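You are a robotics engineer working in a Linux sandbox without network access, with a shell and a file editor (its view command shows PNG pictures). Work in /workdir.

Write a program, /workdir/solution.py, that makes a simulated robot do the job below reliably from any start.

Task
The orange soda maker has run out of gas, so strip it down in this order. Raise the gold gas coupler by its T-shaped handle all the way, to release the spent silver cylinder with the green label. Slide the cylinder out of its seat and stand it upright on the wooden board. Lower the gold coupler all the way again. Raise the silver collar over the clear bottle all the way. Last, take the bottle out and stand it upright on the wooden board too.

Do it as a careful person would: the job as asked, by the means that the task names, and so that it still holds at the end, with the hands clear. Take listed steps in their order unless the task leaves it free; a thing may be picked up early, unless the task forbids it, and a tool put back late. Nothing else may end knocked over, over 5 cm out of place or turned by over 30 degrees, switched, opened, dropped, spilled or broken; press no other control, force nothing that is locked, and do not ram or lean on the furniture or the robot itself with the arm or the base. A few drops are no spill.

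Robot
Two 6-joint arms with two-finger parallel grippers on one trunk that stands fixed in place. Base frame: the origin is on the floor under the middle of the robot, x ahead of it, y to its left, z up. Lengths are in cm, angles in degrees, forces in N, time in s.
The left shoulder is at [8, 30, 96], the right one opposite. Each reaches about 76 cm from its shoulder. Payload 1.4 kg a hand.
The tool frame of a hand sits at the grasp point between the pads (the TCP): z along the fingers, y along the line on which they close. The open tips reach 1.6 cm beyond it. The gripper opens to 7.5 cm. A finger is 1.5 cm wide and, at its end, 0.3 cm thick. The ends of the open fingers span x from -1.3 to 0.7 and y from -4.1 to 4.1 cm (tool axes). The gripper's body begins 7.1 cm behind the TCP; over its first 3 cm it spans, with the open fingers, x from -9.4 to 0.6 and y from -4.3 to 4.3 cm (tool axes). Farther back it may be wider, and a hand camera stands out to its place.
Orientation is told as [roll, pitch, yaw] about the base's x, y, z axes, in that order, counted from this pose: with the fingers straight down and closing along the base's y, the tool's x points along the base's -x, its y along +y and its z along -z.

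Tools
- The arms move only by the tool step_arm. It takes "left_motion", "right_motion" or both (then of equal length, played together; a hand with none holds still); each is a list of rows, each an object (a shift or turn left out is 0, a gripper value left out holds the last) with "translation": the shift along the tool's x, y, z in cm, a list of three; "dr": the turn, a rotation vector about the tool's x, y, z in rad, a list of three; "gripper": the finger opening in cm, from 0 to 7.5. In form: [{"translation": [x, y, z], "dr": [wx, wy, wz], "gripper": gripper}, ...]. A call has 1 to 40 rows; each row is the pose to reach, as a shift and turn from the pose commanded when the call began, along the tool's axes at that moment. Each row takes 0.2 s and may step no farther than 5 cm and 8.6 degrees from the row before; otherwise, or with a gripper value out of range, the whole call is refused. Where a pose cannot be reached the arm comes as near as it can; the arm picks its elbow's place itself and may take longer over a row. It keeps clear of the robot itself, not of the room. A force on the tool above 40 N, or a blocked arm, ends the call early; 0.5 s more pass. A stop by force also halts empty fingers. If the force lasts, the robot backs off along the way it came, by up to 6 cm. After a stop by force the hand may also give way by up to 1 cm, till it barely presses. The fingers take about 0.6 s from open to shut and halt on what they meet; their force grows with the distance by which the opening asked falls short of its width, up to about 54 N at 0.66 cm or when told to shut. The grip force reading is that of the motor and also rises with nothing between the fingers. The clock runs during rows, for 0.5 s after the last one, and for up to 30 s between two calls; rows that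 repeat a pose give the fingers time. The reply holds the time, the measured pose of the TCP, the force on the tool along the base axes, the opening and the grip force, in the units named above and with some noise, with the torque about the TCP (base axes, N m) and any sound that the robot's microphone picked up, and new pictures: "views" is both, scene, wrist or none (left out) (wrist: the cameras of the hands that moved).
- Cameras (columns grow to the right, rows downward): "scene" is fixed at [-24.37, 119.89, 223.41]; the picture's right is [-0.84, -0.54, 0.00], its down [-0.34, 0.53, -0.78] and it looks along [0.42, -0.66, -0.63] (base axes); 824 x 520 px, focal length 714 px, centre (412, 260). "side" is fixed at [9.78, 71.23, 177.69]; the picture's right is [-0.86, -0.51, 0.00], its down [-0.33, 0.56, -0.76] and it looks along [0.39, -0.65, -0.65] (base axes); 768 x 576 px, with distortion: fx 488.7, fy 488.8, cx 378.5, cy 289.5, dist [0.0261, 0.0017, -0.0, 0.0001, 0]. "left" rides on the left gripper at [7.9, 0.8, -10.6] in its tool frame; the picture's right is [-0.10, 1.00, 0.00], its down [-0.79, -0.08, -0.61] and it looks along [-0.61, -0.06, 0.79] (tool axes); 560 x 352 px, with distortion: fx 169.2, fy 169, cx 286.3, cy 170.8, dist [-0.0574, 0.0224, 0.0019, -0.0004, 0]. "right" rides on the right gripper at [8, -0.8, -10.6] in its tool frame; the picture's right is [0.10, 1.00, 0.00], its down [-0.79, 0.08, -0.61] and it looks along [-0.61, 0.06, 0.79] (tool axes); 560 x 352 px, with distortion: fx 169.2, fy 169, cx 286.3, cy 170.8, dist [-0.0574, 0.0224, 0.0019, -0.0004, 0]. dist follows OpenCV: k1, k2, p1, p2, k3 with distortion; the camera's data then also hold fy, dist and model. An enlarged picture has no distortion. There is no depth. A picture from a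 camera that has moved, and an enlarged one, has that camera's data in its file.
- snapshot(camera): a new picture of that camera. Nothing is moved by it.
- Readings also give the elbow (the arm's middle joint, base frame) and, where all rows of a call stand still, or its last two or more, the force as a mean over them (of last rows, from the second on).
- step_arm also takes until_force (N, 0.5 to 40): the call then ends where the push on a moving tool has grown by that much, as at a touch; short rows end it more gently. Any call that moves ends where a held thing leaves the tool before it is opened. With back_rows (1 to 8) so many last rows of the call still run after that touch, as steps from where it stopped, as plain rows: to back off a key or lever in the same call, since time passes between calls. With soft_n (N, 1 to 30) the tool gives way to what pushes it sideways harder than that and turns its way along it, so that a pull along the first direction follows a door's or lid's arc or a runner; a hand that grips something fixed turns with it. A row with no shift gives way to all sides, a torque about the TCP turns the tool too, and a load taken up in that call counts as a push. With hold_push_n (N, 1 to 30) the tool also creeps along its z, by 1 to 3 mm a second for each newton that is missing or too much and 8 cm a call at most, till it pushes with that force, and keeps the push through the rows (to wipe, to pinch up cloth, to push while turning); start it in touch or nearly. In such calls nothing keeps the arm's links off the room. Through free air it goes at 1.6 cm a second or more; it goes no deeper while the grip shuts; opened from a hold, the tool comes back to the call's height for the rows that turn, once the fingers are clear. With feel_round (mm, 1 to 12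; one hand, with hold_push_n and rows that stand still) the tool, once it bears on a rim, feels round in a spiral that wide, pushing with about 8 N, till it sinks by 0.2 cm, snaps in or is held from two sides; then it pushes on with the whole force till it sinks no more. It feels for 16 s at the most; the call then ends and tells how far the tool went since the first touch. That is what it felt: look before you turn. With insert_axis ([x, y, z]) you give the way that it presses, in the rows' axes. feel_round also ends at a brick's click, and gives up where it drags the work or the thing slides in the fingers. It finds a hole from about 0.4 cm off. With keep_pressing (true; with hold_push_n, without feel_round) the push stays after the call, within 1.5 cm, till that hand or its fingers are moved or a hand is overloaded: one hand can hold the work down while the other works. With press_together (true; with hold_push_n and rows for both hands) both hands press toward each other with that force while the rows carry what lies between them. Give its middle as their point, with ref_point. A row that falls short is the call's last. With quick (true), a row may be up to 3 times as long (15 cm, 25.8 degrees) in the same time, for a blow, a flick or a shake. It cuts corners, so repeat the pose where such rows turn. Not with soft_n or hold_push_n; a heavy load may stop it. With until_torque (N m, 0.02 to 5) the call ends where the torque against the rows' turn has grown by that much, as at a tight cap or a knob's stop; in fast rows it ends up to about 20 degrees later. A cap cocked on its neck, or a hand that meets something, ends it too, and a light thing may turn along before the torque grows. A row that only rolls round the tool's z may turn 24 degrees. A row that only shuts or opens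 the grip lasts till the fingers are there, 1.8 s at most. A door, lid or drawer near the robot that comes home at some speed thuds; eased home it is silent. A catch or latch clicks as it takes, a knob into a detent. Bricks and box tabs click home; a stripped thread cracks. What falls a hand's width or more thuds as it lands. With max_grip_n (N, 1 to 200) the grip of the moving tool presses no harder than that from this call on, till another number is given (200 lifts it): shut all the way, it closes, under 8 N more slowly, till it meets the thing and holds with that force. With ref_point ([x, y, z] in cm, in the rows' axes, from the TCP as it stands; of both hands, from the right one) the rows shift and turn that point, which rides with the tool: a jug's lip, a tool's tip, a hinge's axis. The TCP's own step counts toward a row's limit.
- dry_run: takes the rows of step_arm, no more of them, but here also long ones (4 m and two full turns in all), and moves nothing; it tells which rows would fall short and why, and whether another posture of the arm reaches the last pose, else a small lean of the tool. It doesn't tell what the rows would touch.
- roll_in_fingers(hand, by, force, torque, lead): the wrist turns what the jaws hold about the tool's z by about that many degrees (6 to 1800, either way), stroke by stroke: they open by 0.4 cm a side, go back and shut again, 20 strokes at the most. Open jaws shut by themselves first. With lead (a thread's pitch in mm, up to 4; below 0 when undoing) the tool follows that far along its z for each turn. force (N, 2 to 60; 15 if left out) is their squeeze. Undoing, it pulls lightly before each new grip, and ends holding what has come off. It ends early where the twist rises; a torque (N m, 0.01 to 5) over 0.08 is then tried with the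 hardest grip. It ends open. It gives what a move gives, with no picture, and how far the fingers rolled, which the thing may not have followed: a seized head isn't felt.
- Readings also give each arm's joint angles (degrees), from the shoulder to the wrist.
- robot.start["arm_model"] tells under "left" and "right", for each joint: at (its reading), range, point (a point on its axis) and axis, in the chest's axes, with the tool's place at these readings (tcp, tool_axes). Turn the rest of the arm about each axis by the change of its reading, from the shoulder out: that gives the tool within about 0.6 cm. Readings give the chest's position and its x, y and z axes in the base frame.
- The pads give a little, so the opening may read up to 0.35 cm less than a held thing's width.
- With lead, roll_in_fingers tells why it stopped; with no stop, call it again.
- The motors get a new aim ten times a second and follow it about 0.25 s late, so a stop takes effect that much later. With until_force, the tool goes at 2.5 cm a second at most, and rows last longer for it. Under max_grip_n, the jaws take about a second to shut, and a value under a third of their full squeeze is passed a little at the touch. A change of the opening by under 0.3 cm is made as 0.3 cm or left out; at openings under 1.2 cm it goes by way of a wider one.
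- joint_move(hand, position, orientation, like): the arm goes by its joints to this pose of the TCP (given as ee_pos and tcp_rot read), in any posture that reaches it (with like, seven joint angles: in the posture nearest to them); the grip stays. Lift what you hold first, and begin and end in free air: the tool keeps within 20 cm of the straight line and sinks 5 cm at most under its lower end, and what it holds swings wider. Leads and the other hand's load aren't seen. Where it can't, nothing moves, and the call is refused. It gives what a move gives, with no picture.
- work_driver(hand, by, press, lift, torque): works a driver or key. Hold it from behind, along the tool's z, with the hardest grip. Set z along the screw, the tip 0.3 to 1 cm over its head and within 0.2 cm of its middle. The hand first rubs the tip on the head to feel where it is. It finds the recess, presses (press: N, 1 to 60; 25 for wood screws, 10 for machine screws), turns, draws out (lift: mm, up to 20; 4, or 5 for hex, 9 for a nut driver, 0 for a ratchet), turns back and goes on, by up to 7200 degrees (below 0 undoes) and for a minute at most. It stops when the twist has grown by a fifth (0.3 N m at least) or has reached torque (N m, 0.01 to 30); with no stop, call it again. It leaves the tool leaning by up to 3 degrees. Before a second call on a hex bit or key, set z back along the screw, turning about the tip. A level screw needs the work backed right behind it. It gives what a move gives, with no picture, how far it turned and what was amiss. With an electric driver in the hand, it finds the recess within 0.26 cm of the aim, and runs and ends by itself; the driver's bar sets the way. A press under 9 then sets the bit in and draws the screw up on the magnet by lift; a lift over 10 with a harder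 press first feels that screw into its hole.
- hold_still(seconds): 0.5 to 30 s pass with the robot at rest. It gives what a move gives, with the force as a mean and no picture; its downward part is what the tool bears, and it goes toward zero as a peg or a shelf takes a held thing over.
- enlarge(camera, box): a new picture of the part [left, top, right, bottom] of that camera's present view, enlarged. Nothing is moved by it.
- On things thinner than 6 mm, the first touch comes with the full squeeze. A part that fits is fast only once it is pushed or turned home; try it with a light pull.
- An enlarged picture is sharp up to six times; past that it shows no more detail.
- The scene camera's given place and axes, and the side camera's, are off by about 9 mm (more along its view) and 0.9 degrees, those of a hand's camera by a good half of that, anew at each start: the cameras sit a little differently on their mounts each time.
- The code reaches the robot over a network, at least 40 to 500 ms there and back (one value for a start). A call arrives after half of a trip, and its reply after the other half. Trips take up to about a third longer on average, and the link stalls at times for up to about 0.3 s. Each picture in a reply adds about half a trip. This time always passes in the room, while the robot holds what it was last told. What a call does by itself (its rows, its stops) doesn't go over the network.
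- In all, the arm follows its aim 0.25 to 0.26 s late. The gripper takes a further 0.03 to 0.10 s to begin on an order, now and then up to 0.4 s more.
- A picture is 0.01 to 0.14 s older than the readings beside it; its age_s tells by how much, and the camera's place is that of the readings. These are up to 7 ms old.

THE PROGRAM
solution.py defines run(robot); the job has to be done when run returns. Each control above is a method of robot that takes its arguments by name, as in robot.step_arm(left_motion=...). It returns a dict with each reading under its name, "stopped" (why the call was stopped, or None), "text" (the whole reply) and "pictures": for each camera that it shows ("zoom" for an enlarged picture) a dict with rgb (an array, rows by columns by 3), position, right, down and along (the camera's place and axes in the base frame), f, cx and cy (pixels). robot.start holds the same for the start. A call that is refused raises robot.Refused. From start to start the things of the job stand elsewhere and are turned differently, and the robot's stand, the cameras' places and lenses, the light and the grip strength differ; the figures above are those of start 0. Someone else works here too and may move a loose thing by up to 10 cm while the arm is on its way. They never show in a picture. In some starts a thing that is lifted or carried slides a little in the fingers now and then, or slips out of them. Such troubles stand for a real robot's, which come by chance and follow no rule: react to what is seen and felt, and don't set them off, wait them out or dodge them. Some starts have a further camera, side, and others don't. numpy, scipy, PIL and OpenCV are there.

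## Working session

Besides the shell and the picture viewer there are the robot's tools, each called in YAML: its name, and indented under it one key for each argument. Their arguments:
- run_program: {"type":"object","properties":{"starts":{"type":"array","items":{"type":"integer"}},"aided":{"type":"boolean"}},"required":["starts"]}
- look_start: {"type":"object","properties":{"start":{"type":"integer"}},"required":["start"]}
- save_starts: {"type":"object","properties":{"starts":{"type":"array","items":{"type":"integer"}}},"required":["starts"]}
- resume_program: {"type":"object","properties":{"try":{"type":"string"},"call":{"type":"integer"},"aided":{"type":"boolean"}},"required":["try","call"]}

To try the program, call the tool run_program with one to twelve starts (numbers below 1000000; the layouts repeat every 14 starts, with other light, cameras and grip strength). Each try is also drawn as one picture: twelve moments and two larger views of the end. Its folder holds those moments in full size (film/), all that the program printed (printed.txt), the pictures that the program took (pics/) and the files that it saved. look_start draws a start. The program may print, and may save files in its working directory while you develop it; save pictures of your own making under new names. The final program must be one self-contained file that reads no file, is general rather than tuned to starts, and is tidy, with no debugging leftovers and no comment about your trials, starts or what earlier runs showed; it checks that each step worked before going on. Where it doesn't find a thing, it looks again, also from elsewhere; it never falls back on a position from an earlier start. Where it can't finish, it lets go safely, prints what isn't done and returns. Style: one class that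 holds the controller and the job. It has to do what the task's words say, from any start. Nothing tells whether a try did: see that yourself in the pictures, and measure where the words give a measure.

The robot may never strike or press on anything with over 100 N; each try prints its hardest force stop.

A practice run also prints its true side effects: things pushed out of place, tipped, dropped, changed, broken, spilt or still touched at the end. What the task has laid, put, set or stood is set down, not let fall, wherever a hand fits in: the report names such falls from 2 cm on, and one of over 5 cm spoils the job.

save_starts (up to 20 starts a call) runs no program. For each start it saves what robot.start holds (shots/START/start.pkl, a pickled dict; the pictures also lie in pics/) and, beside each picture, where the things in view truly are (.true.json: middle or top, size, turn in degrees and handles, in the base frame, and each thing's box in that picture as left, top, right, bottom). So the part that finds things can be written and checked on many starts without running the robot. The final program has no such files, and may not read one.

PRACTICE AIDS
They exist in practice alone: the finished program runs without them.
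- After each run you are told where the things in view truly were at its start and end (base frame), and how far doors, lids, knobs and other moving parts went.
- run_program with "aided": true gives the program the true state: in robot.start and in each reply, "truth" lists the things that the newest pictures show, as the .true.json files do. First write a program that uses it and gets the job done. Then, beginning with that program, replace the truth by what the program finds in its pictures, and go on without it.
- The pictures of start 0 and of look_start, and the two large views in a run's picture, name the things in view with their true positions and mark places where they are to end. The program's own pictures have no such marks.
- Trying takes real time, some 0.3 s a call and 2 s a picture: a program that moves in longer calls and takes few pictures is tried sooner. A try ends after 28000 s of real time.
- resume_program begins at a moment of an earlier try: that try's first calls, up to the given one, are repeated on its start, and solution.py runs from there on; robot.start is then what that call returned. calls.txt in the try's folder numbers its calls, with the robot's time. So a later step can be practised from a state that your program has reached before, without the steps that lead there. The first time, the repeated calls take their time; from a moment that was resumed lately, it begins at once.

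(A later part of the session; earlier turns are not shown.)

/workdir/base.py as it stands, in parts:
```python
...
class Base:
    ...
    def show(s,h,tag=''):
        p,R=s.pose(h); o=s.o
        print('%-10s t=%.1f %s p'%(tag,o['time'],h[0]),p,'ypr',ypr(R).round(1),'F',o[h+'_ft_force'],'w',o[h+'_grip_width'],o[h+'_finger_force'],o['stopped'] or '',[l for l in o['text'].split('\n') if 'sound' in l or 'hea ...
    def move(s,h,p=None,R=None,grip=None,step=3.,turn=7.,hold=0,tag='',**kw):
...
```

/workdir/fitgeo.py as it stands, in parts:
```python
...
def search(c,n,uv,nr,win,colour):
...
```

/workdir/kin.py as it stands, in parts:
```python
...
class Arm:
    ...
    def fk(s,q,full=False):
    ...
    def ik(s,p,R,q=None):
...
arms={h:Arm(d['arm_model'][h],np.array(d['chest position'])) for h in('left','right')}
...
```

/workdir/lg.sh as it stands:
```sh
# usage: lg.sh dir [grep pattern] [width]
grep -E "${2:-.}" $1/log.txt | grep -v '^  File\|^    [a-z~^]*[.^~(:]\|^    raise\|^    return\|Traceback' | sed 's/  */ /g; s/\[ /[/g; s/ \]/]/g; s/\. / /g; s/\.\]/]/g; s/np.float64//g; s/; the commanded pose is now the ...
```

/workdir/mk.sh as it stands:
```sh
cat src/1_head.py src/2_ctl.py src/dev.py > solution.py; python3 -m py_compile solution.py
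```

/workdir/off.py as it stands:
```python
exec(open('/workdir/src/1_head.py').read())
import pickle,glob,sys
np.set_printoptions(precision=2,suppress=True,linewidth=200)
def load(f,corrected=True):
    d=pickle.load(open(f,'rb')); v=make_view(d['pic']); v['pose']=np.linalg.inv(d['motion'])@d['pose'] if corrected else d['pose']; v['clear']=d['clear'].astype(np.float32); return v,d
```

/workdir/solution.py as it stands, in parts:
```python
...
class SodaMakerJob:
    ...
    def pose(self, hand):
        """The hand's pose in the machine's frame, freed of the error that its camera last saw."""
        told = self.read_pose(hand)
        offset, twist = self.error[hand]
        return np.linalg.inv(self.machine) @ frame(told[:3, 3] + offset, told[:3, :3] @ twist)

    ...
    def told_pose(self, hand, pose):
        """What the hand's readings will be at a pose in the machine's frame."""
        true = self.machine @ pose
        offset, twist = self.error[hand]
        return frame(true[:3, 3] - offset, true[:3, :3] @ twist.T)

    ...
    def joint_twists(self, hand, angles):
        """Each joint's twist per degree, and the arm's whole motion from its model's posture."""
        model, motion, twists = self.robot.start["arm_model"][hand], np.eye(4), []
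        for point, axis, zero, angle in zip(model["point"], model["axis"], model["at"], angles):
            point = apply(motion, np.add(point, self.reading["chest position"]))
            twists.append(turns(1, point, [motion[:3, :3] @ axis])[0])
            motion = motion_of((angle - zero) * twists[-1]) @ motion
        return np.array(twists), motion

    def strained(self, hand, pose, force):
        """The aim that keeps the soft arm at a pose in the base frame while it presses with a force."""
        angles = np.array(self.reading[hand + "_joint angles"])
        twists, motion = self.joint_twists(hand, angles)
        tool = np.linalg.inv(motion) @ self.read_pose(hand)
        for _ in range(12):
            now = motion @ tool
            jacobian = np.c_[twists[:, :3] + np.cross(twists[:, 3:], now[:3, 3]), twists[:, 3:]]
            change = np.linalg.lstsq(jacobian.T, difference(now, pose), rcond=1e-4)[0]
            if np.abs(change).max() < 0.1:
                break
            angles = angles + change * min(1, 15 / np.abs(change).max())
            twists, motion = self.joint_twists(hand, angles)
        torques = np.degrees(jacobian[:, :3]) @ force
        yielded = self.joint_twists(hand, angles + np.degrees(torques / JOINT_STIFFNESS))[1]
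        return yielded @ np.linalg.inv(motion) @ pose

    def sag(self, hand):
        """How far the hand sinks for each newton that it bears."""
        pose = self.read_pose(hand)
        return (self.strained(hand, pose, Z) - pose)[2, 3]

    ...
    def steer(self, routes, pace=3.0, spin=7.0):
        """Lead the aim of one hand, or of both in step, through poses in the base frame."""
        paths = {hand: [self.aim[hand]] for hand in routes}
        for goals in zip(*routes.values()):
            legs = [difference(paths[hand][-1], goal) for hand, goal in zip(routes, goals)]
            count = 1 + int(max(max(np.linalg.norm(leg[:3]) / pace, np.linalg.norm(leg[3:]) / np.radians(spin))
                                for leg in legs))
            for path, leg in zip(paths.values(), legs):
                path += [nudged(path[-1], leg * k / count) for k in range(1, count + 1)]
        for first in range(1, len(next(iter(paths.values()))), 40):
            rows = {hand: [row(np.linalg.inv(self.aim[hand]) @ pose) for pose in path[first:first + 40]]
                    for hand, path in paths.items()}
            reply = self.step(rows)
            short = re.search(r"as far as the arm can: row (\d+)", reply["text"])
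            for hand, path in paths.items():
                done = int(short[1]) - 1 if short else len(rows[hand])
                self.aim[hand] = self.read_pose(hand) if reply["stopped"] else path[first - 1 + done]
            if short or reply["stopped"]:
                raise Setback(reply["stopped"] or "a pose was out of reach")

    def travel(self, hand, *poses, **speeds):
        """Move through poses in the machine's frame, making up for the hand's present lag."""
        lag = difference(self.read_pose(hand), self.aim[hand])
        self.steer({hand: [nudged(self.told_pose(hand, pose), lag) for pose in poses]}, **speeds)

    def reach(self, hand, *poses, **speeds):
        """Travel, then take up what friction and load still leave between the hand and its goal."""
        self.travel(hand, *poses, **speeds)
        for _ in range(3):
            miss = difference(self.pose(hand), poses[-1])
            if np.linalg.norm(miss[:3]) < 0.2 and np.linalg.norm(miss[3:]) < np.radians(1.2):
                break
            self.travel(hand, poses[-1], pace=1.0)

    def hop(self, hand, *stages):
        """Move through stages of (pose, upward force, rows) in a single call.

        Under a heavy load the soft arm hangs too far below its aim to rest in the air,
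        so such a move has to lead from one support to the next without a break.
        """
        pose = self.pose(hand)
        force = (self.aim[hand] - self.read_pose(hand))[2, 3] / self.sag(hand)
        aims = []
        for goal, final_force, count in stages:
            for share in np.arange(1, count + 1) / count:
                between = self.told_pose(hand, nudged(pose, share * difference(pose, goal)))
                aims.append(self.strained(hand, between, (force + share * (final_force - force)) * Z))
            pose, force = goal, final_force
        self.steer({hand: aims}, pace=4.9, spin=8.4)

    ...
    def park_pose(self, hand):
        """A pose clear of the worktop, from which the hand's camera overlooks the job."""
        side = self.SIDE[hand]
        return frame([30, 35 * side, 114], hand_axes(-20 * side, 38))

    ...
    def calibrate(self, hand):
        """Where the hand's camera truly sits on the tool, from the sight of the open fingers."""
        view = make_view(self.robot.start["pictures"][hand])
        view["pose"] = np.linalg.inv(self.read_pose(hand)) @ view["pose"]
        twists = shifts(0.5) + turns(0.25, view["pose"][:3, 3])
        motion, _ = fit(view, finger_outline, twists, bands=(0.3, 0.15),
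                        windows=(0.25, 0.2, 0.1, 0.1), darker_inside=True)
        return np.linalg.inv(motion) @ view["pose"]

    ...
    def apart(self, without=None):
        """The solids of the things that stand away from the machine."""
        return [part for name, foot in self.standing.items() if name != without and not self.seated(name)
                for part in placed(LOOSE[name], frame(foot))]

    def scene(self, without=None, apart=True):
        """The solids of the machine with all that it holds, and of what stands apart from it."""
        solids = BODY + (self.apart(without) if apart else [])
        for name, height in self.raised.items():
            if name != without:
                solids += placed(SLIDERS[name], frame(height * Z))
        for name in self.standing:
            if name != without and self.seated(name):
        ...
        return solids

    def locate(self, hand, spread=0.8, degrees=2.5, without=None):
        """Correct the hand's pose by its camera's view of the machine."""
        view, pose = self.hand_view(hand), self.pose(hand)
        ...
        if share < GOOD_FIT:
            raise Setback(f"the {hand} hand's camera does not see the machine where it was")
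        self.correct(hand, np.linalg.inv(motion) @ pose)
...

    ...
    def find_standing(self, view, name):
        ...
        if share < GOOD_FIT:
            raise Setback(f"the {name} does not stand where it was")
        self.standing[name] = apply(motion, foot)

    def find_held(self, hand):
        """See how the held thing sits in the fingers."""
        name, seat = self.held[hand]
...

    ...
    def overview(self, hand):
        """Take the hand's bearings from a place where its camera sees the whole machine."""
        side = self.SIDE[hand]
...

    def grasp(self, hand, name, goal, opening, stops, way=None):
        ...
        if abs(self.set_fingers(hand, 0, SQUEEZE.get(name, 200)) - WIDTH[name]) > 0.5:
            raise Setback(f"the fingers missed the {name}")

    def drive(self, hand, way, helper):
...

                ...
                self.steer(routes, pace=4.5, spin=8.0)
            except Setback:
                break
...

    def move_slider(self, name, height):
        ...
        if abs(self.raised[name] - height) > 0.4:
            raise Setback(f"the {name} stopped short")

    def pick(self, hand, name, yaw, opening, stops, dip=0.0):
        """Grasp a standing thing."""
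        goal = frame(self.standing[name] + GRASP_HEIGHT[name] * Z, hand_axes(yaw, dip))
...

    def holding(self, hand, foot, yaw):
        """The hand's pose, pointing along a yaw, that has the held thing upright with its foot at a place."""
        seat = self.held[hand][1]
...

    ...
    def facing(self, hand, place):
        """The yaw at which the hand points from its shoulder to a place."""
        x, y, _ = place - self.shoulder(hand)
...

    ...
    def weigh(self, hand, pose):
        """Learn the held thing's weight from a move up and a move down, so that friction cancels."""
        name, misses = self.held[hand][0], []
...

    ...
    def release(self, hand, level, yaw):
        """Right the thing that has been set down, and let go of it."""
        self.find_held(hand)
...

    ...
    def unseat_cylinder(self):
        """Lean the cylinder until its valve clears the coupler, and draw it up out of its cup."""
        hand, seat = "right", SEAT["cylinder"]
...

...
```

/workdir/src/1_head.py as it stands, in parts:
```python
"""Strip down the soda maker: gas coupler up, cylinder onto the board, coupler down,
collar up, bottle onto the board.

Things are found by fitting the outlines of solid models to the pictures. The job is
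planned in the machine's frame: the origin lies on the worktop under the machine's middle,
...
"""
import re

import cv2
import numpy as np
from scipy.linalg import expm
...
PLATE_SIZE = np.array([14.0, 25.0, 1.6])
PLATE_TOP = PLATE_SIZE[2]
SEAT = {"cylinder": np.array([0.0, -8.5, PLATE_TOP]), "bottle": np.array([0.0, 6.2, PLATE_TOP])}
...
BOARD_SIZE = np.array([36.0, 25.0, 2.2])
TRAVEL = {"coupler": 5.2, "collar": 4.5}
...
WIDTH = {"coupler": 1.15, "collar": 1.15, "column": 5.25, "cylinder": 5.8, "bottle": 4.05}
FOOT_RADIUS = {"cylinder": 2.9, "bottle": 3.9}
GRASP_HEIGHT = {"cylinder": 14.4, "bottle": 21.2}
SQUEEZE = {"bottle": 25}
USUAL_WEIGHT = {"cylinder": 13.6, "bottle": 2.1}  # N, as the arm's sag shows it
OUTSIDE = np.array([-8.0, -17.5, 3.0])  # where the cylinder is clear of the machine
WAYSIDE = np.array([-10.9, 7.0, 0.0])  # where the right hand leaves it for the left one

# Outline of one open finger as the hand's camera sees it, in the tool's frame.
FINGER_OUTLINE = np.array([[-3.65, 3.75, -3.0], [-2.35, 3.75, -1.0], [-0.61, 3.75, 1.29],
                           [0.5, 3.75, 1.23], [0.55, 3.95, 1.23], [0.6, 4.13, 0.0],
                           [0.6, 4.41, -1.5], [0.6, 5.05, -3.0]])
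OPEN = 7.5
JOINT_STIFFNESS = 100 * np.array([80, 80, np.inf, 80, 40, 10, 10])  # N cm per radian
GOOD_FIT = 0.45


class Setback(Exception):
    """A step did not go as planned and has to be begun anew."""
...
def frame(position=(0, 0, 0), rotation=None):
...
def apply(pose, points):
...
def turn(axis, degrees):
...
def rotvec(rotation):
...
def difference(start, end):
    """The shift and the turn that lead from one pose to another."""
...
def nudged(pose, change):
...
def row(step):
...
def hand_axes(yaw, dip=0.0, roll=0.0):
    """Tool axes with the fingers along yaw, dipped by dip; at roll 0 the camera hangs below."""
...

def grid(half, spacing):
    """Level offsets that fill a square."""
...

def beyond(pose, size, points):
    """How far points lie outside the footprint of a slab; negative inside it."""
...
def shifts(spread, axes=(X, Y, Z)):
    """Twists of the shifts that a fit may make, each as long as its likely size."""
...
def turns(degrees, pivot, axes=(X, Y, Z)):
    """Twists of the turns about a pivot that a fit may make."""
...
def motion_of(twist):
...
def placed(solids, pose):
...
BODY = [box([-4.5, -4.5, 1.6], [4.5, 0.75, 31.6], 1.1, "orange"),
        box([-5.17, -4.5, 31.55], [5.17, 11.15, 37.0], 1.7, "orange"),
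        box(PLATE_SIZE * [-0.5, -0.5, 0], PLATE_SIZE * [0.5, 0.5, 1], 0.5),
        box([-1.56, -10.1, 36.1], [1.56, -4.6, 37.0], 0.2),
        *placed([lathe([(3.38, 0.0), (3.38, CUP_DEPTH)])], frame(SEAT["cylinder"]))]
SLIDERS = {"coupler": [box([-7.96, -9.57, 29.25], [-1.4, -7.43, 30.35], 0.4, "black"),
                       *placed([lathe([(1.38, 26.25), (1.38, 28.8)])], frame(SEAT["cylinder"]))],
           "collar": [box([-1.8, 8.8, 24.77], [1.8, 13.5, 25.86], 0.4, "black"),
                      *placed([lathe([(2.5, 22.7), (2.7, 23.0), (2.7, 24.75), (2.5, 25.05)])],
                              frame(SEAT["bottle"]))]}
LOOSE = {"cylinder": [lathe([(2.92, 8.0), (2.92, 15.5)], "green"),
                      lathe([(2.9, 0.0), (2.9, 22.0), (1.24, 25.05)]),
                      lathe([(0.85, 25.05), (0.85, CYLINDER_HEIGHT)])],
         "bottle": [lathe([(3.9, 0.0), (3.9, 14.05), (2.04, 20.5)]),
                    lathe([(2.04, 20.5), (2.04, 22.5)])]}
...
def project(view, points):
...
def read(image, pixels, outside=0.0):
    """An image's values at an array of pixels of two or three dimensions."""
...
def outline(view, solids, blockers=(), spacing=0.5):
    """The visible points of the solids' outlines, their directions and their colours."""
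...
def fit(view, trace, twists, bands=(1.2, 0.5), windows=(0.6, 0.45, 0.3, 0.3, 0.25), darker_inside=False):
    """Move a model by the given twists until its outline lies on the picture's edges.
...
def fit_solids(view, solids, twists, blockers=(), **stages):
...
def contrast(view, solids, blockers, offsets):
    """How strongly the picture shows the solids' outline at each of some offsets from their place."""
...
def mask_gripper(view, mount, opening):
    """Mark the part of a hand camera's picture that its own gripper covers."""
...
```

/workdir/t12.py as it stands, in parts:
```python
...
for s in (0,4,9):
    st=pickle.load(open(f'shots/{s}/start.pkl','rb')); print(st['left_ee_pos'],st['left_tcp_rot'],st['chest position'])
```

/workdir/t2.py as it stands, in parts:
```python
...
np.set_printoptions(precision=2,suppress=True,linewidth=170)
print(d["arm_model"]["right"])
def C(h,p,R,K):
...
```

```bash
cd /workdir && sh lg.sh runs/023_start3 '.' 260 | awk '/>> drive/{p=1} p{print; n++} n>24{exit}'
```

```text
>> drive right 5.2 left @25
26 39s r n11 [-4.4 -8.5 30.1] [55 0 -90] lag [-0.5 -0.1 2] F[5 0 0] w1.15 | m[63 -9]t0 y0 cp 0.01 col 4.5 cyl[0 -8.5 1.6]t0 bot[0 6.2 1.5]t0
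26 39s l n11 [-3 -1.9 12.4] [0 0 0] lag [0 0.6 -4.1] F[1 -2 5] w5.31 | m[63 -9]t0 y0 cp 0.01 col 4.5 cyl[0 -8.5 1.6]t0 bot[0 6.2 1.5]t0
27 42s r n11 [-4.3 -8.6 30.1] [54 1 -90] lag [-0.5 -0.1 2.1] F[4 0 -1] w1.15 | m[63 -9]t0 y0 cp 0.01 col 4.5 cyl[0 -8.5 1.6]t0 bot[0 6.2 1.5]t0
27 42s l n11 [-3 -1.9 12.3] [0 -1 0] lag [0 0.6 -4.1] F[-2 1 3] w5.31 | m[63 -9]t0 y0 cp 0.01 col 4.5 cyl[0 -8.5 1.6]t0 bot[0 6.2 1.5]t0
28 45s r n11 [-4.3 -8.6 30.1] [54 0 -90] lag [-0.5 -0.1 2.2] F[5 0 0] w1.15 | m[63 -9]t0 y0 cp 0.02 col 4.5 cyl[0 -8.5 1.6]t0 bot[0 6.2 1.5]t0
28 45s l n11 [-2.9 -1.9 12.4] [0 -1 0] lag [0 0.7 -4.1] F[3 -7 3] w5.31 | m[63 -9]t0 y0 cp 0.02 col 4.5 cyl[0 -8.5 1.6]t0 bot[0 6.2 1.5]t0
29 48s r n11 [-4.4 -8.5 30.1] [55 1 -90] lag [-0.5 -0.2 2.1] F[3 0 0] w1.15 | m[63 -9]t0 y0 cp 0.02 col 4.5 cyl[-0.1 -8.5 1.6]t0 bot[0 6.2 1.5]t0
29 48s l n11 [-3 -1.9 12.3] [1 -2 0] lag [0 0.6 -4.1] F[-5 3 2] w5.31 | m[63 -9]t0 y0 cp 0.02 col 4.5 cyl[-0.1 -8.5 1.6]t0 bot[0 6.2 1.5]t0
30 51s r n11 [-4.4 -8.6 30.3] [54 1 -90] lag [-0.4 -0.1 1.9] F[4 1 1] w1.15 | m[63 -9]t0 y0 cp 0.24 col 4.5 cyl[-0.1 -8.5 1.6]t0 bot[0 6.2 1.5]t0
30 51s l n11 [-3 -1.9 12.3] [1 -2 0] lag [0 0.7 -4.1] F[-6 3 1] w5.31 | m[63 -9]t0 y0 cp 0.24 col 4.5 cyl[-0.1 -8.5 1.6]t0 bot[0 6.2 1.5]t0
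31 54s r n11 [-4.3 -8.6 30.6] [54 0 -90] lag [-0.5 -0.1 1.8] F[6 0 0] w1.15 | m[63 -9]t0 y0 cp 0.56 col 4.5 cyl[0 -8.5 1.6]t0 bot[0 6.2 1.5]t0
31 54s l n11 [-2.9 -2 12.3] [1 -2 0] lag [0 0.7 -4.1] F[-9 8 2] w5.31 | m[63 -9]t0 y0 cp 0.56 col 4.5 cyl[0 -8.5 1.6]t0 bot[0 6.2 1.5]t0
32 57s r n13 [-4.4 -8.6 31.2] [54 0 -90] lag [-0.5 -0.1 1.6] F[-1 2 -2] w1.15 | m[63 -9]t0 y0 cp 1.14 col 4.5 cyl[-0.1 -8.5 1.6]t0 bot[0 6.2 1.5]t0
32 57s l n13 [-3 -1.9 12.3] [1 -2 0] lag [0 0.6 -4.1] F[-2 0 2] w5.28 | m[63 -9]t0 y0 cp 1.14 col 4.5 cyl[-0.1 -8.5 1.6]t0 bot[0 6.2 1.5]t0
33 60s r n19 [-4.6 -8.6 32.5] [54 3 -91] lag [-0.3 -0.1 0.8] F[-5 0 -9] w1.22 !! stopped in row 11 (left hand): the arm was blocked | m[62.8 -9.1]t0 y-1 cp 2.42 col 4.5 cyl[-0.2 -8.5 1.6]t0 bot[0.1 6.2 1.7]t0
33 60s l n19 [-3.1 -1.9 12.3] [0 -6 0] lag [0.2 0.7 -4.1] F[-10 10 0] w5.31 !! stopped in row 11 (left hand): the arm was blocked | m[62.8 -9.1]t0 y-1 cp 2.42 col 4.5 cyl[-0.2 -8.5 1.6]t0 bot[0.1 6.2 1.7]t0
34 61s r n1 [-4.6 -8.6 32.5] [53 3 -91] lag [-0.1 0 0] F[-1 0 -2] w1.22 | m[62.8 -9.1]t0 y-1 cp 2.42 col 4.5 cyl[-0.2 -8.5 1.6]t0 bot[0.1 6.2 1.7]t0
34 61s l n1 [-3.1 -2 12.3] [1 -6 0] lag [0 0 -0] F[-11 11 0] w5.28 | m[62.8 -9.1]t0 y-1 cp 2.42 col 4.5 cyl[-0.2 -8.5 1.6]t0 bot[0.1 6.2 1.7]t0
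 done drive | m[62.8 -9.1]t0 y-1 cp 2.42 col 4.5 cyl[-0.2 -8.5 1.6]t0 bot[0.1 6.2 1.7]t0
35 62s r n1 [-4.6 -8.7 32.6] [53 3 -91] lag [-0.1 0.1 -0.1] F[-2 0 -2] w3.01 | m[62.8 -9.1]t0 y-1 cp 2.42 col 4.5 cyl[-0.2 -8.5 1.6]t0 bot[0.1 6.2 1.5]t0
36 64s r n7 [-9.4 -16.1 33] [53 2 -91] lag [-0.4 0.2 -0.5] F[6 -1 4] w3.01 | m[62.8 -9.1]t0 y-1 cp 2.42 col 4.5 cyl[-0.2 -8.5 1.6]t0 bot[0.1 6.2 1.5]t0
37 65s l n1 [-3.2 -1.9 11.5] [0 -4 1] lag [0.1 0 0.8] F[-6 6 0] w7.20 | m[62.8 -9.1]t0 y-1 cp 2.42 col 4.5 cyl[-0.2 -8.5 1.6]t0 bot[0.1 6.2 1.5]t0
38 67s l n9 [-15.7 -2.2 9.5] [1 -3 2] lag [-0.3 0.2 1.9] F[3 -4 -2] w7.20 | m[62.8 -9.1]t0 y-1 cp 2.42 col 4.5 cyl[-0.2 -8.5 1.6]t0 bot[0.1 6.2 1.5]t0
39 71s l n17 [-31.6 42.8 25.1] [-20 37 0] lag [0 0.7 -1] F[-1 -4 -6] w7.20 | m[62.8 -9.1]t0 y-1 cp 2.42 col 4.5 cyl[-0.2 -8.5 1.6]t0 bot[0.1 6.2 1.5]t0
```

```bash
cd /workdir && cat > t15.py <<'E'
exec(open('off.py').read())
from kin import arms
np.set_printoptions(precision=0,suppress=True)
def path(h,poses):
    q=np.array([0,26.6,93,60,90,0.])
    for a,b in zip(poses,poses[1:]):
        d=difference(a,b)
        for k in np.linspace(0.2,1,5):
            p=nudged(a,d*k); q,e=arms[h].ik(p[:3,3],p[:3,:3],q); P=arms[h].fk(q,True)[2]
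            print(p[:3,3],q,'%.1f'%e,'elbow',P[2],'wrist',P[3])
        print()
park=frame([13,64,102],hand_axes(78,60)); ready=frame([30,35,114],hand_axes(-20,38))
path('left',[frame([40,30,88.5],hand_axes(0,90)),frame([30,30,100],hand_axes(0,90)),park,ready,frame([42,6,111],hand_axes(-28,25))])
E
python3 t15.py
```

```text
[38. 30. 91.] [ 0. 22. 95. 63. 90.  0.] 0.0 elbow [ 18.  30. 120.] wrist [ 42.  30. 115.]
[36. 30. 93.] [ 0. 17. 97. 67. 90.  0.] 0.0 elbow [ 16.  30. 121.] wrist [ 40.  30. 117.]
[34. 30. 95.] [ 0. 12. 98. 71. 90.  0.] 0.0 elbow [ 13.  30. 122.] wrist [ 38.  30. 119.]
[32. 30. 98.] [ 0.  7. 98. 75. 90.  0.] 0.0 elbow [ 11.  30. 122.] wrist [ 36.  30. 122.]
[ 30.  30. 100.] [ 0.  3. 97. 80. 90.  0.] 0.0 elbow [  9.  30. 122.] wrist [ 34.  30. 124.]

[ 27.  37. 100.] [-16.  -7. 105.  76.  93.  -1.] 0.0 elbow [  5.  30. 122.] wrist [ 29.  36. 125.]
[ 23.  44. 101.] [-34. -13. 109.  72.  94.  -4.] 0.0 elbow [  3.  28. 122.] wrist [ 23.  42. 125.]
[ 20.  50. 101.] [-53. -13. 109.  66.  93.  -7.] 0.0 elbow [  4.  27. 122.] wrist [ 19.  47. 125.]
[ 16.  57. 102.] [-68.  -9. 105.  59.  91.  -6.] 0.0 elbow [  5.  28. 122.] wrist [ 15.  51. 125.]
[ 13.  64. 102.] [-78.  -1.  99.  52.  90.  -0.] 0.0 elbow [  6.  31. 122.] wrist [ 11.  56. 125.]

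[ 16.  58. 104.] [-74. -13. 105.  56.  79. -12.] 0.0 elbow [  5.  26. 122.] wrist [ 12.  50. 127.]
[ 20.  52. 107.] [-68. -21. 106.  62.  69. -21.] 0.0 elbow [  3.  23. 121.] wrist [ 12.  45. 129.]
[ 23.  47. 109.] [-59. -26. 105.  67.  61. -29.] 0.0 elbow [  1.  22. 120.] wrist [ 13.  42. 130.]
[ 27.  41. 112.] [-46. -27. 101.  70.  55. -34.] 0.0 elbow [ -1.  23. 119.] wrist [ 14.  39. 132.]
[ 30.  35. 114.] [-31. -25.  96.  70.  52. -37.] 0.0 elbow [ -2.  25. 120.] wrist [ 16.  36. 133.]

[ 32.  29. 113.] [-11. -30. 104.  56.  64. -21.] 0.0 elbow [ -5.  28. 119.] wrist [ 17.  32. 131.]
[ 35.  23. 113.] [  6. -29. 108.  45.  76.  -9.] 0.0 elbow [ -5.  31. 119.] wrist [ 18.  29. 130.]
[ 37.  18. 112.] [ 20. -24. 109.  35.  86.  -2.] 0.0 elbow [ -2.  33. 120.] wrist [ 20.  25. 128.]
[ 40.  12. 112.] [ 29. -17. 108.  26.  93.   2.] 0.0 elbow [  1.  33. 121.] wrist [ 23.  21. 127.]
[ 42.   6. 111.] [ 36.  -8. 105.  18.  97.   3.] 0.0 elbow [  5.  31. 122.] wrist [ 25.  16. 125.]
```

```bash
cd /workdir && cp src/2_ctl.py src/2_ctl_v3.py && cat > src/2_ctl.py <<'E'


# ---------------------------------------------------------------- the controller and the job

class SodaMakerJob:
    SIDE = {"left": 1, "right": -1}
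    # For each slider: the hand that works it, its grasp on the lowered handle, and its way there.
    HANDLE = {"coupler": ("right", frame([-4.4, -8.5, 29.8], hand_axes(55, 0, -90)), heading(55)),
              "collar": ("left", frame([0.0, 12.9, 25.3], hand_axes(-68, 0, 90)), heading(-35))}
    COLUMN_GRASP = frame([-3.2, -1.75, 12.5], hand_axes(0))
    NO_ERROR = (np.zeros(3), np.eye(3))
    MOST_ROUNDS = 16

    def __init__(self, robot):
        self.robot = robot
        self.reading = dict(robot.start)
        self.aim = {hand: self.read_pose(hand) for hand in self.SIDE}
        self.error = dict.fromkeys(self.SIDE, self.NO_ERROR)
        self.bearings = dict(self.error)
        self.mount = {hand: self.calibrate(hand) for hand in self.SIDE}
        self.parked = set()
        self.way_out = {}
        self.sight = {}
        self.machine = None
        self.board = None
        self.raised = dict.fromkeys(TRAVEL, 0.0)
        self.effort = dict.fromkeys(TRAVEL, 6.0)
        self.standing = dict(SEAT)
        self.unseen = set()
        self.held = {}
        self.weight = dict(USUAL_WEIGHT)

    # ------------------------------------------------------------ where the hands are

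    def read_pose(self, hand):
        angles = Rotation.from_euler("xyz", self.reading[hand + "_tcp_rot"], degrees=True)
        return frame(self.reading[hand + "_ee_pos"], angles.as_matrix() @ np.diag([-1, 1, -1]))

    def pose(self, hand):
        """The hand's pose in the machine's frame, freed of the error that its camera last saw."""
        told = self.read_pose(hand)
        offset, twist = self.error[hand]
        return np.linalg.inv(self.machine) @ frame(told[:3, 3] + offset, told[:3, :3] @ twist)

    def correct(self, hand, true_pose):
        told, true = self.read_pose(hand), self.machine @ true_pose
        self.error[hand] = (true[:3, 3] - told[:3, 3], told[:3, :3].T @ true[:3, :3])

    def told_pose(self, hand, pose):
        """What the hand's readings will be at a pose in the machine's frame."""
        true = self.machine @ pose
        offset, twist = self.error[hand]
        return frame(true[:3, 3] - offset, true[:3, :3] @ twist.T)

    def from_shoulder(self, hand, places):
        """The level offsets of places from the arm's first joint."""
        point = np.add(self.robot.start["arm_model"][hand]["point"][0], self.reading["chest position"])
        return (places - apply(np.linalg.inv(self.machine), point))[..., :2]

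    def facing(self, hand, place):
        """The yaw at which the hand points from its shoulder to a place."""
        x, y = self.from_shoulder(hand, place)
        return np.degrees(np.arctan2(y, x))

    def joint_twists(self, hand, angles):
        """Each joint's twist per degree, and the arm's whole motion from its model's posture."""
        model, motion, twists = self.robot.start["arm_model"][hand], np.eye(4), []
        for point, axis, zero, angle in zip(model["point"], model["axis"], model["at"], angles):
            point = apply(motion, np.add(point, self.reading["chest position"]))
            twists.append(turns(1, point, [motion[:3, :3] @ axis])[0])
            motion = motion_of((angle - zero) * twists[-1]) @ motion
        return np.array(twists), motion

    def strained(self, hand, pose, force):
        """The aim that keeps the soft arm at a pose in the base frame while it presses with a force."""
        angles = np.array(self.reading[hand + "_joint angles"])
        twists, motion = self.joint_twists(hand, angles)
        tool = np.linalg.inv(motion) @ self.read_pose(hand)
        for _ in range(12):
            now = motion @ tool
            jacobian = np.c_[twists[:, :3] + np.cross(twists[:, 3:], now[:3, 3]), twists[:, 3:]]
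            change = np.linalg.lstsq(jacobian.T, difference(now, pose), rcond=1e-4)[0]
            if np.abs(change).max() < 0.1:
                break
            angles = angles + change * min(1, 15 / np.abs(change).max())
            twists, motion = self.joint_twists(hand, angles)
        torques = np.degrees(jacobian[:, :3]) @ force
        yielded = self.joint_twists(hand, angles + np.degrees(torques / JOINT_STIFFNESS))[1]
        return yielded @ np.linalg.inv(motion) @ pose

    def sag(self, hand):
        """How far the hand sinks for each newton that it bears."""
        pose = self.read_pose(hand)
        return (self.strained(hand, pose, Z) - pose)[2, 3]

    def load(self, hand):
        """The weight that the hand bears, by how far it hangs below its aim."""
        return (self.aim[hand] - self.read_pose(hand))[2, 3] / self.sag(hand)

    # ------------------------------------------------------------ moving

    def step(self, rows, **options):
        reply = self.robot.step_arm(**{hand + "_motion": rows[hand] for hand in rows}, **options)
        self.reading.update(reply)
        return reply

    def steer(self, routes, pace=3.0, spin=7.0):
        """Lead the aim of one hand, or of both in step, through poses in the base frame."""
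        paths = {hand: [self.aim[hand]] for hand in routes}
        for goals in zip(*routes.values()):
            legs = [difference(paths[hand][-1], goal) for hand, goal in zip(routes, goals)]
            count = 1 + int(max(max(np.linalg.norm(leg[:3]) / pace, np.linalg.norm(leg[3:]) / np.radians(spin))
                                for leg in legs))
            for path, leg in zip(paths.values(), legs):
                path += [nudged(path[-1], leg * k / count) for k in range(1, count + 1)]
        for first in range(1, len(next(iter(paths.values()))), 40):
            rows = {hand: [row(np.linalg.inv(self.aim[hand]) @ pose) for pose in path[first:first + 40]]
                    for hand, path in paths.items()}
            reply = self.step(rows)
            short = re.search(r"as far as the arm can: row (\d+)", reply["text"])
            for hand, path in paths.items():
                done = int(short[1]) - 1 if short else len(rows[hand])
                self.aim[hand] = self.read_pose(hand) if reply["stopped"] else path[first - 1 + done]
            if short or reply["stopped"]:
                raise Setback(reply["stopped"] or "a pose was out of reach")

    def travel(self, hand, *poses, **speeds):
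        """Move through poses in the machine's frame, making up for the hand's present lag."""
        self.unpark(hand)
        lag = difference(self.read_pose(hand), self.aim[hand])
        self.steer({hand: [nudged(self.told_pose(hand, pose), lag) for pose in poses]}, **speeds)

    def reach(self, hand, goal, **speeds):
        """Travel, then take up what friction and load still leave between the hand and its goal."""
        self.travel(hand, goal, **speeds)
        for _ in range(3):
            miss = difference(self.pose(hand), goal)
            if np.linalg.norm(miss[:3]) < 0.2 and np.linalg.norm(miss[3:]) < np.radians(1.2):
                break
            self.travel(hand, goal, pace=1.0)
        if np.linalg.norm((goal - self.pose(hand))[:3, 3]) > 1.2:
            raise Setback(f"something holds the {hand} hand back")

    def hop(self, hand, *stages):
        """Move through stages of (pose, upward force, rows) in a single call.

        Under a heavy load the soft arm hangs too far below its aim to rest in the air,
        so such a move has to lead from one support to the next without a break.
        """
        pose, force, aims = self.pose(hand), self.load(hand), []
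        for goal, final_force, count in stages:
            for share in np.arange(1, count + 1) / count:
                between = self.told_pose(hand, nudged(pose, share * difference(pose, goal)))
                aims.append(self.strained(hand, between, (force + share * (final_force - force)) * Z))
            pose, force = goal, final_force
        self.steer({hand: aims}, pace=4.9, spin=8.4)

    def relax(self, *hands):
        self.steer({hand: [self.read_pose(hand)] for hand in hands}, pace=1.5)

    def set_fingers(self, hand, opening, force=200):
        self.step({hand: [{"gripper": opening}]}, max_grip_n=force)
        return self.reading[hand + "_grip_width"]

    def let_go(self, hand):
        """Open the fingers and draw back the way they came in."""
        opening, back = self.way_out[hand]
        self.set_fingers(hand, opening)
        self.held.pop(hand, None)
        self.travel(hand, self.pose(hand) @ frame(back), pace=1.5)
        del self.way_out[hand]

    def ready_pose(self, hand):
        """A pose clear of the worktop, from which the hand's camera overlooks the job."""
        return frame([30, 35 * self.SIDE[hand], 114], hand_axes(-20 * self.SIDE[hand], 38))

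    def park_pose(self, hand):
        """A pose to the side, where the arm hides nothing from the fixed cameras."""
        return frame([13, 64 * self.SIDE[hand], 102], hand_axes(78 * self.SIDE[hand], 60))

    def park(self, *hands):
        routes = {hand: [self.ready_pose(hand), self.park_pose(hand)] for hand in hands if hand not in self.parked}
        if routes:
            self.steer(routes)
        for hand in routes:
            self.parked.add(hand)
            self.error[hand] = self.bearings[hand]

    def unpark(self, hand):
        if hand in self.parked:
            self.parked.remove(hand)
            self.steer({hand: [self.ready_pose(hand)]}, pace=4.0, spin=8.0)

    # ------------------------------------------------------------ what is known of the scene

    def seated(self, name):
        return name in self.standing and np.linalg.norm(self.standing[name] - SEAT[name]) < 1.5

    def apart(self, without=None):
        """The solids of the things that stand away from the machine."""
        return [part for name, foot in self.standing.items() if name != without and not self.seated(name)
                for part in placed(LOOSE[name], frame(foot))]

    def scene(self, without=None, apart=True):
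        """The solids of the machine with all that it holds, and of what stands apart from it."""
        solids = BODY + (self.apart(without) if apart else [])
        for name, height in self.raised.items():
            if name != without:
                solids += placed(SLIDERS[name], frame(height * Z))
        for name in self.standing:
            if name != without and self.seated(name):
                solids += placed(LOOSE[name], frame(SEAT[name]))
        return solids

    def ground(self, points):
        """Points brought to the level of what lies below them: board, machine's plate or worktop."""
        points = np.array(points, float)
        points[..., 2] = np.maximum(PLATE_TOP * (beyond(np.eye(4), PLATE_SIZE, points) < 0),
                                    BOARD_SIZE[2] * (beyond(self.board, BOARD_SIZE, points) < 0))
        return points

    def on_board(self, name, foot):
        return beyond(self.board, BOARD_SIZE, foot) < -FOOT_RADIUS[name]

    def board_places(self):
        """Places well within the board that the left hand reaches."""
        xs, ys = (np.linspace(6.5 - half, half - 6.5, 25) for half in BOARD_SIZE[:2] / 2)
        places = apply(self.board, [[x, y, BOARD_SIZE[2]] for x in xs for y in ys])
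        radius = np.linalg.norm(self.from_shoulder("left", places), axis=1)
        return places[radius < max(63, radius.min() + 1)]

    def place_for(self, name):
        """The place on the board for a thing: near the one wished for, and clear of the other thing."""
        places = self.board_places()
        cost = np.linalg.norm(places - BOARD_PLACE[name], axis=1)
        for other, foot in self.standing.items():
            if other != name:
                cost += 5 * np.maximum(15 - np.linalg.norm(places - foot, axis=1), 0)
        return places[cost.argmin()]

    # ------------------------------------------------------------ seeing with the hands

    def calibrate(self, hand):
        """Where the hand's camera truly sits on the tool, from the sight of the open fingers."""
        view = make_view(self.robot.start["pictures"][hand])
        view["pose"] = np.linalg.inv(self.read_pose(hand)) @ view["pose"]
        twists = shifts(0.5) + turns(0.25, view["pose"][:3, 3])
        motion, _ = fit(view, finger_outline, twists, bands=(0.3, 0.15),
                        windows=(0.25, 0.2, 0.1, 0.1), darker_inside=True)
        return np.linalg.inv(motion) @ view["pose"]

    def hand_view(self, hand, pose=None):
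        view = make_view(self.step({hand: [{}]}, views="wrist")["pictures"][hand])
        view["pose"] = (self.pose(hand) if pose is None else pose) @ self.mount[hand]
        mask_gripper(view, self.mount[hand], self.reading[hand + "_grip_width"])
        return view

    def locate(self, hand, spread=0.8, degrees=2.5, without=None):
        """Correct the hand's pose by its camera's view of the machine."""
        view, pose = self.hand_view(hand), self.pose(hand)
        twists = shifts(spread) + turns(degrees, pose[:3, 3])
        motion, share = best_fit(view, self.scene(without, apart=False), twists, self.apart())
        if share < GOOD_FIT:
            raise Setback(f"the {hand} hand's camera does not see the machine where it was")
        self.correct(hand, np.linalg.inv(motion) @ pose)
        return dict(view, pose=self.pose(hand) @ self.mount[hand])

    def overview(self, hand, without=None):
        """Take the hand's bearings from a place where its camera sees the whole machine."""
        side = self.SIDE[hand]
        self.travel(hand, frame([-21, 17 * side - 2, 20], hand_axes(-28 * side, 25)))
        self.bearings[hand] = self.NO_ERROR
        view = self.locate(hand, 2.0, 3.5, without)
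        self.bearings[hand] = self.error[hand]
        return view

    def find_slider(self, name):
        """How far a slider is seen to be raised."""
        view, others = self.overview(self.HANDLE[name][0], name), self.scene(name)
        guess = max(np.linspace(0, TRAVEL[name], 25), key=lambda height: contrast(
            view, placed(SLIDERS[name], frame(height * Z)), others, np.zeros((1, 3)))[0])
        motion, _ = fit_solids(view, placed(SLIDERS[name], frame(guess * Z)),
                               shifts(0.3, [Z]) + shifts(0.15, (X, Y)), others, bands=())
        return float(np.clip(guess + motion[2, 3], 0, TRAVEL[name]))

    def find_standing(self, hand, name, spread):
        """See from close by where a thing stands, and by it how high and how level the hand is."""
        view, pose, foot = self.hand_view(hand), self.pose(hand), self.standing[name]
        others, feet = self.scene(name), foot + grid(spread, 0.25)
        foot = feet[contrast(view, placed(LOOSE[name], frame(foot)), others, feet - foot).argmax()]
        twists = shifts(0.8, (X, Y)) + shifts(0.5, [Z]) + turns(2.5, pose[:3, 3], (X, Y))
        motion, share = best_fit(view, placed(LOOSE[name], frame(foot)), twists, others)
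        if share < GOOD_FIT:
            raise Setback(f"the {name} does not stand where it was")
        true = np.linalg.inv(motion) @ pose
        shift = (pose - true)[:3, 3] * [1, 1, 0]
        self.correct(hand, frame(shift) @ true)
        self.standing[name] = foot + shift

    def find_held(self, hand):
        """See how the held thing sits in the fingers."""
        name, seat = self.held[hand]
        view, pose = self.hand_view(hand), self.pose(hand)
        down, closing, ahead = pose[:3, :3].T
        twists = (shifts(0.8, [down]) + shifts(0.3, [ahead]) + shifts(0.15, [closing])
                  + turns(4, pose[:3, 3], [closing]) + turns(1.5, pose[:3, 3], [ahead]))
        motion, share = best_fit(view, placed(LOOSE[name], pose @ seat), twists)
        if share > GOOD_FIT:
            change = difference(pose, motion @ pose)
            change[3:] *= max(0, 1 - np.radians(4) / np.linalg.norm(change[3:]))
            self.held[hand] = (name, np.linalg.inv(pose) @ nudged(pose, change) @ seat)

    # ------------------------------------------------------------ surveying the worktop

    def move_frame(self, machine):
        """Take a new pose for the machine; what stands apart from it stays where it is."""
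        machine = frame(machine[:3, 3], turn(Z, np.degrees(rotvec(machine[:3, :3])[2])))
        for name, foot in self.standing.items():
            if not self.seated(name):
                self.standing[name] = apply(np.linalg.inv(machine) @ self.machine, foot)
        self.machine = machine

    def find_machine(self):
        """Search the whole worktop for the machine: with the fixed cameras, else with the hands'."""
        found = {camera: search_machine(make_view(self.robot.snapshot(camera=camera)["pictures"][camera]))
                 for camera in ("scene", "side") if camera in self.robot.start["pictures"]}
        ranked = sorted(found, key=lambda camera: -found[camera][1])
        self.sight = {camera: np.linalg.inv(found[camera][0]) for camera in ranked if found[camera][1] > FAIR_FIT}
        if not self.sight:
            for hand in self.SIDE:
                self.unpark(hand)
                found[hand] = search_machine(self.hand_view(hand, self.read_pose(hand)))
            self.park(*self.SIDE)
        pose, quality = max(found.values(), key=lambda result: result[1])
        if quality < FAIR_FIT:
            raise Setback("the soda maker is not to be seen")
        self.move_frame(pose)

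    def fixed_view(self, camera):
        """A fixed camera's enlarged view of the machine and the board."""
        whole = make_view(self.robot.start["pictures"][camera])
        corners = project(dict(whole, pose=self.sight[camera] @ whole["pose"]), WORK_AREA)
        bounds = np.clip([corners.min(axis=0), corners.max(axis=0)], 0, whole["clear"].shape[::-1])
        view = make_view(self.robot.enlarge(camera=camera, box=bounds.astype(int).ravel().tolist())["pictures"]["zoom"])
        return dict(view, pose=self.sight[camera] @ view["pose"])

    def follow_machine(self):
        """The views of the fixed cameras that still see the machine, each set right by it."""
        views = []
        for camera in self.sight:
            view = self.fixed_view(camera)
            twists = shifts(1.0, (X, Y)) + turns(3, np.zeros(3), [Z])
            motion, share = best_fit(view, self.scene(apart=False), twists, self.apart())
            if share > GOOD_FIT:
                self.sight[camera] = np.linalg.inv(motion) @ self.sight[camera]
                if not views:
                    self.move_frame(np.linalg.inv(self.sight[camera]))
                views.append(dict(view, pose=np.linalg.inv(motion) @ view["pose"]))
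        return views

    def lookouts(self):
        """Sets of views of the worktop: the fixed cameras' first, then the hands' from elsewhere."""
        views = self.follow_machine()
        if not views:
            self.find_machine()
            views = self.follow_machine()
        yield views
        for hand in self.SIDE:
            with suppress(Setback):
                self.unpark(hand)
                yield [self.locate(hand, 2.0, 3.5)]
            with suppress(Setback):
                yield [self.overview(hand)]
            self.park(hand)

    def find_board(self, views, least=GOOD_FIT):
        """Take the board's pose from the view that shows it best, and tell how well that does."""
        for pose, quality in [search_board(view, self.scene()) for view in views]:
            if quality > least:
                self.board, least = pose, quality
        return least

    def survey(self):
        """See where the machine, the board and the things that have been handled now stand."""
        self.unseen |= {name for name in self.standing if not self.seated(name)}
        board_fit, best = GOOD_FIT, {name: (self.standing[name], 0.0) for name in self.unseen}
        for views in self.lookouts():
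            board_fit = self.find_board(views, board_fit)
            if board_fit == GOOD_FIT:
                continue
            for name in best:
                found = [search_standing(view, LOOSE[name], self.standing[name], self.ground, self.scene(name))
                         for view in views]
                best[name] = max(best[name], *found, key=lambda result: result[1])
            if all(quality > SURE_FIT for _, quality in best.values()):
                break
        self.park(*self.SIDE)
        for name, (foot, quality) in best.items():
            if quality > GOOD_FIT:
                self.standing[name] = foot
                self.unseen.remove(name)
        if board_fit == GOOD_FIT:
            raise Setback("the board is not to be seen")
        if self.unseen:
            raise Setback(f"the {min(self.unseen)} is not to be seen standing")

    # ------------------------------------------------------------ the sliders

    def grasp(self, hand, name, goal, way, stops):
        """Go in along a way, looking at each of the stops, and shut the fingers."""
        self.set_fingers(hand, OPENING[name][0])
        for distance in stops:
            self.reach(hand, frame(-distance * way) @ goal)
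            if name in self.standing and not self.seated(name):
                before = self.standing[name]
                self.find_standing(hand, name, distance / 5)
                goal = frame(self.standing[name] - before) @ goal
            else:
                self.locate(hand)
        self.way_out[hand] = (OPENING[name][1], goal[:3, :3].T @ way * -11)
        self.reach(hand, frame(-4 * way) @ goal, pace=2.0)
        self.reach(hand, goal, pace=1.0)
        if abs(self.set_fingers(hand, 0, SQUEEZE.get(name, 200)) - WIDTH[name]) > 0.5:
            raise Setback(f"the fingers missed the {name}")

    def drive(self, hand, name, height, helper):
        """Drive the gripped slider to its stop by ever firmer strokes, and tell whether it was felt.

        The pull slants through the column's foot, and a helper holds against it.
        """
        sense, lever = (1 if height > 0 else -1), self.pose(hand)[:3, 3] - [-2.5, -2.5, 0]
        pull = sense * self.machine[:3, :3] @ (lever / lever[2])
        start, first = {each: self.read_pose(each) for each in self.SIDE}, self.raised[name]
        shares = np.array([0.25, 0.5, 0.75, 1, 1, 1, 1, 0.75, 0.5, 0.25, 0])
        force, gone, at_stop = self.effort[name], 0.0, False
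        for _ in range(18):
            forces = 3 + shares * (force - 3)
            routes = {hand: [self.strained(hand, frame(sense * (gone + 1.5 * share) * Z) @ start[hand], size * pull)
                             for share, size in zip(shares, forces)]}
            if helper:
                routes[helper] = [self.strained(helper, start[helper], -size * pull - 2 * Z)
                                  for size in np.minimum(forces, 17 / self.sag(helper) - 2)]
            with suppress(Setback):
                self.steer(routes, pace=4.5, spin=8.0)
            gain = sense * (self.read_pose(hand) - start[hand])[2, 3] - gone
            gone += gain
            at_stop = gain < 0.15 and gone > abs(height - first) - 0.6
            if at_stop or abs(self.reading[hand + "_grip_width"] - WIDTH[name]) > 0.6:
                break
            if gain > 0.5:
                self.effort[name] = force
            if gain < 1.0:
                force = min(force + 3, MOST_FORCE)
        self.raised[name] = float(np.clip(first + sense * gone, 0, TRAVEL[name]))
        self.relax(*routes)
        return at_stop

    def move_slider(self, name, height):
        """Raise or lower a slider all the way by its handle, and see that it got there."""
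        hand, grasp, way = self.HANDLE[name]
        helper = next(other for other in self.SIDE if other != hand) if height > 0 else None
        if helper:
            self.overview(helper)
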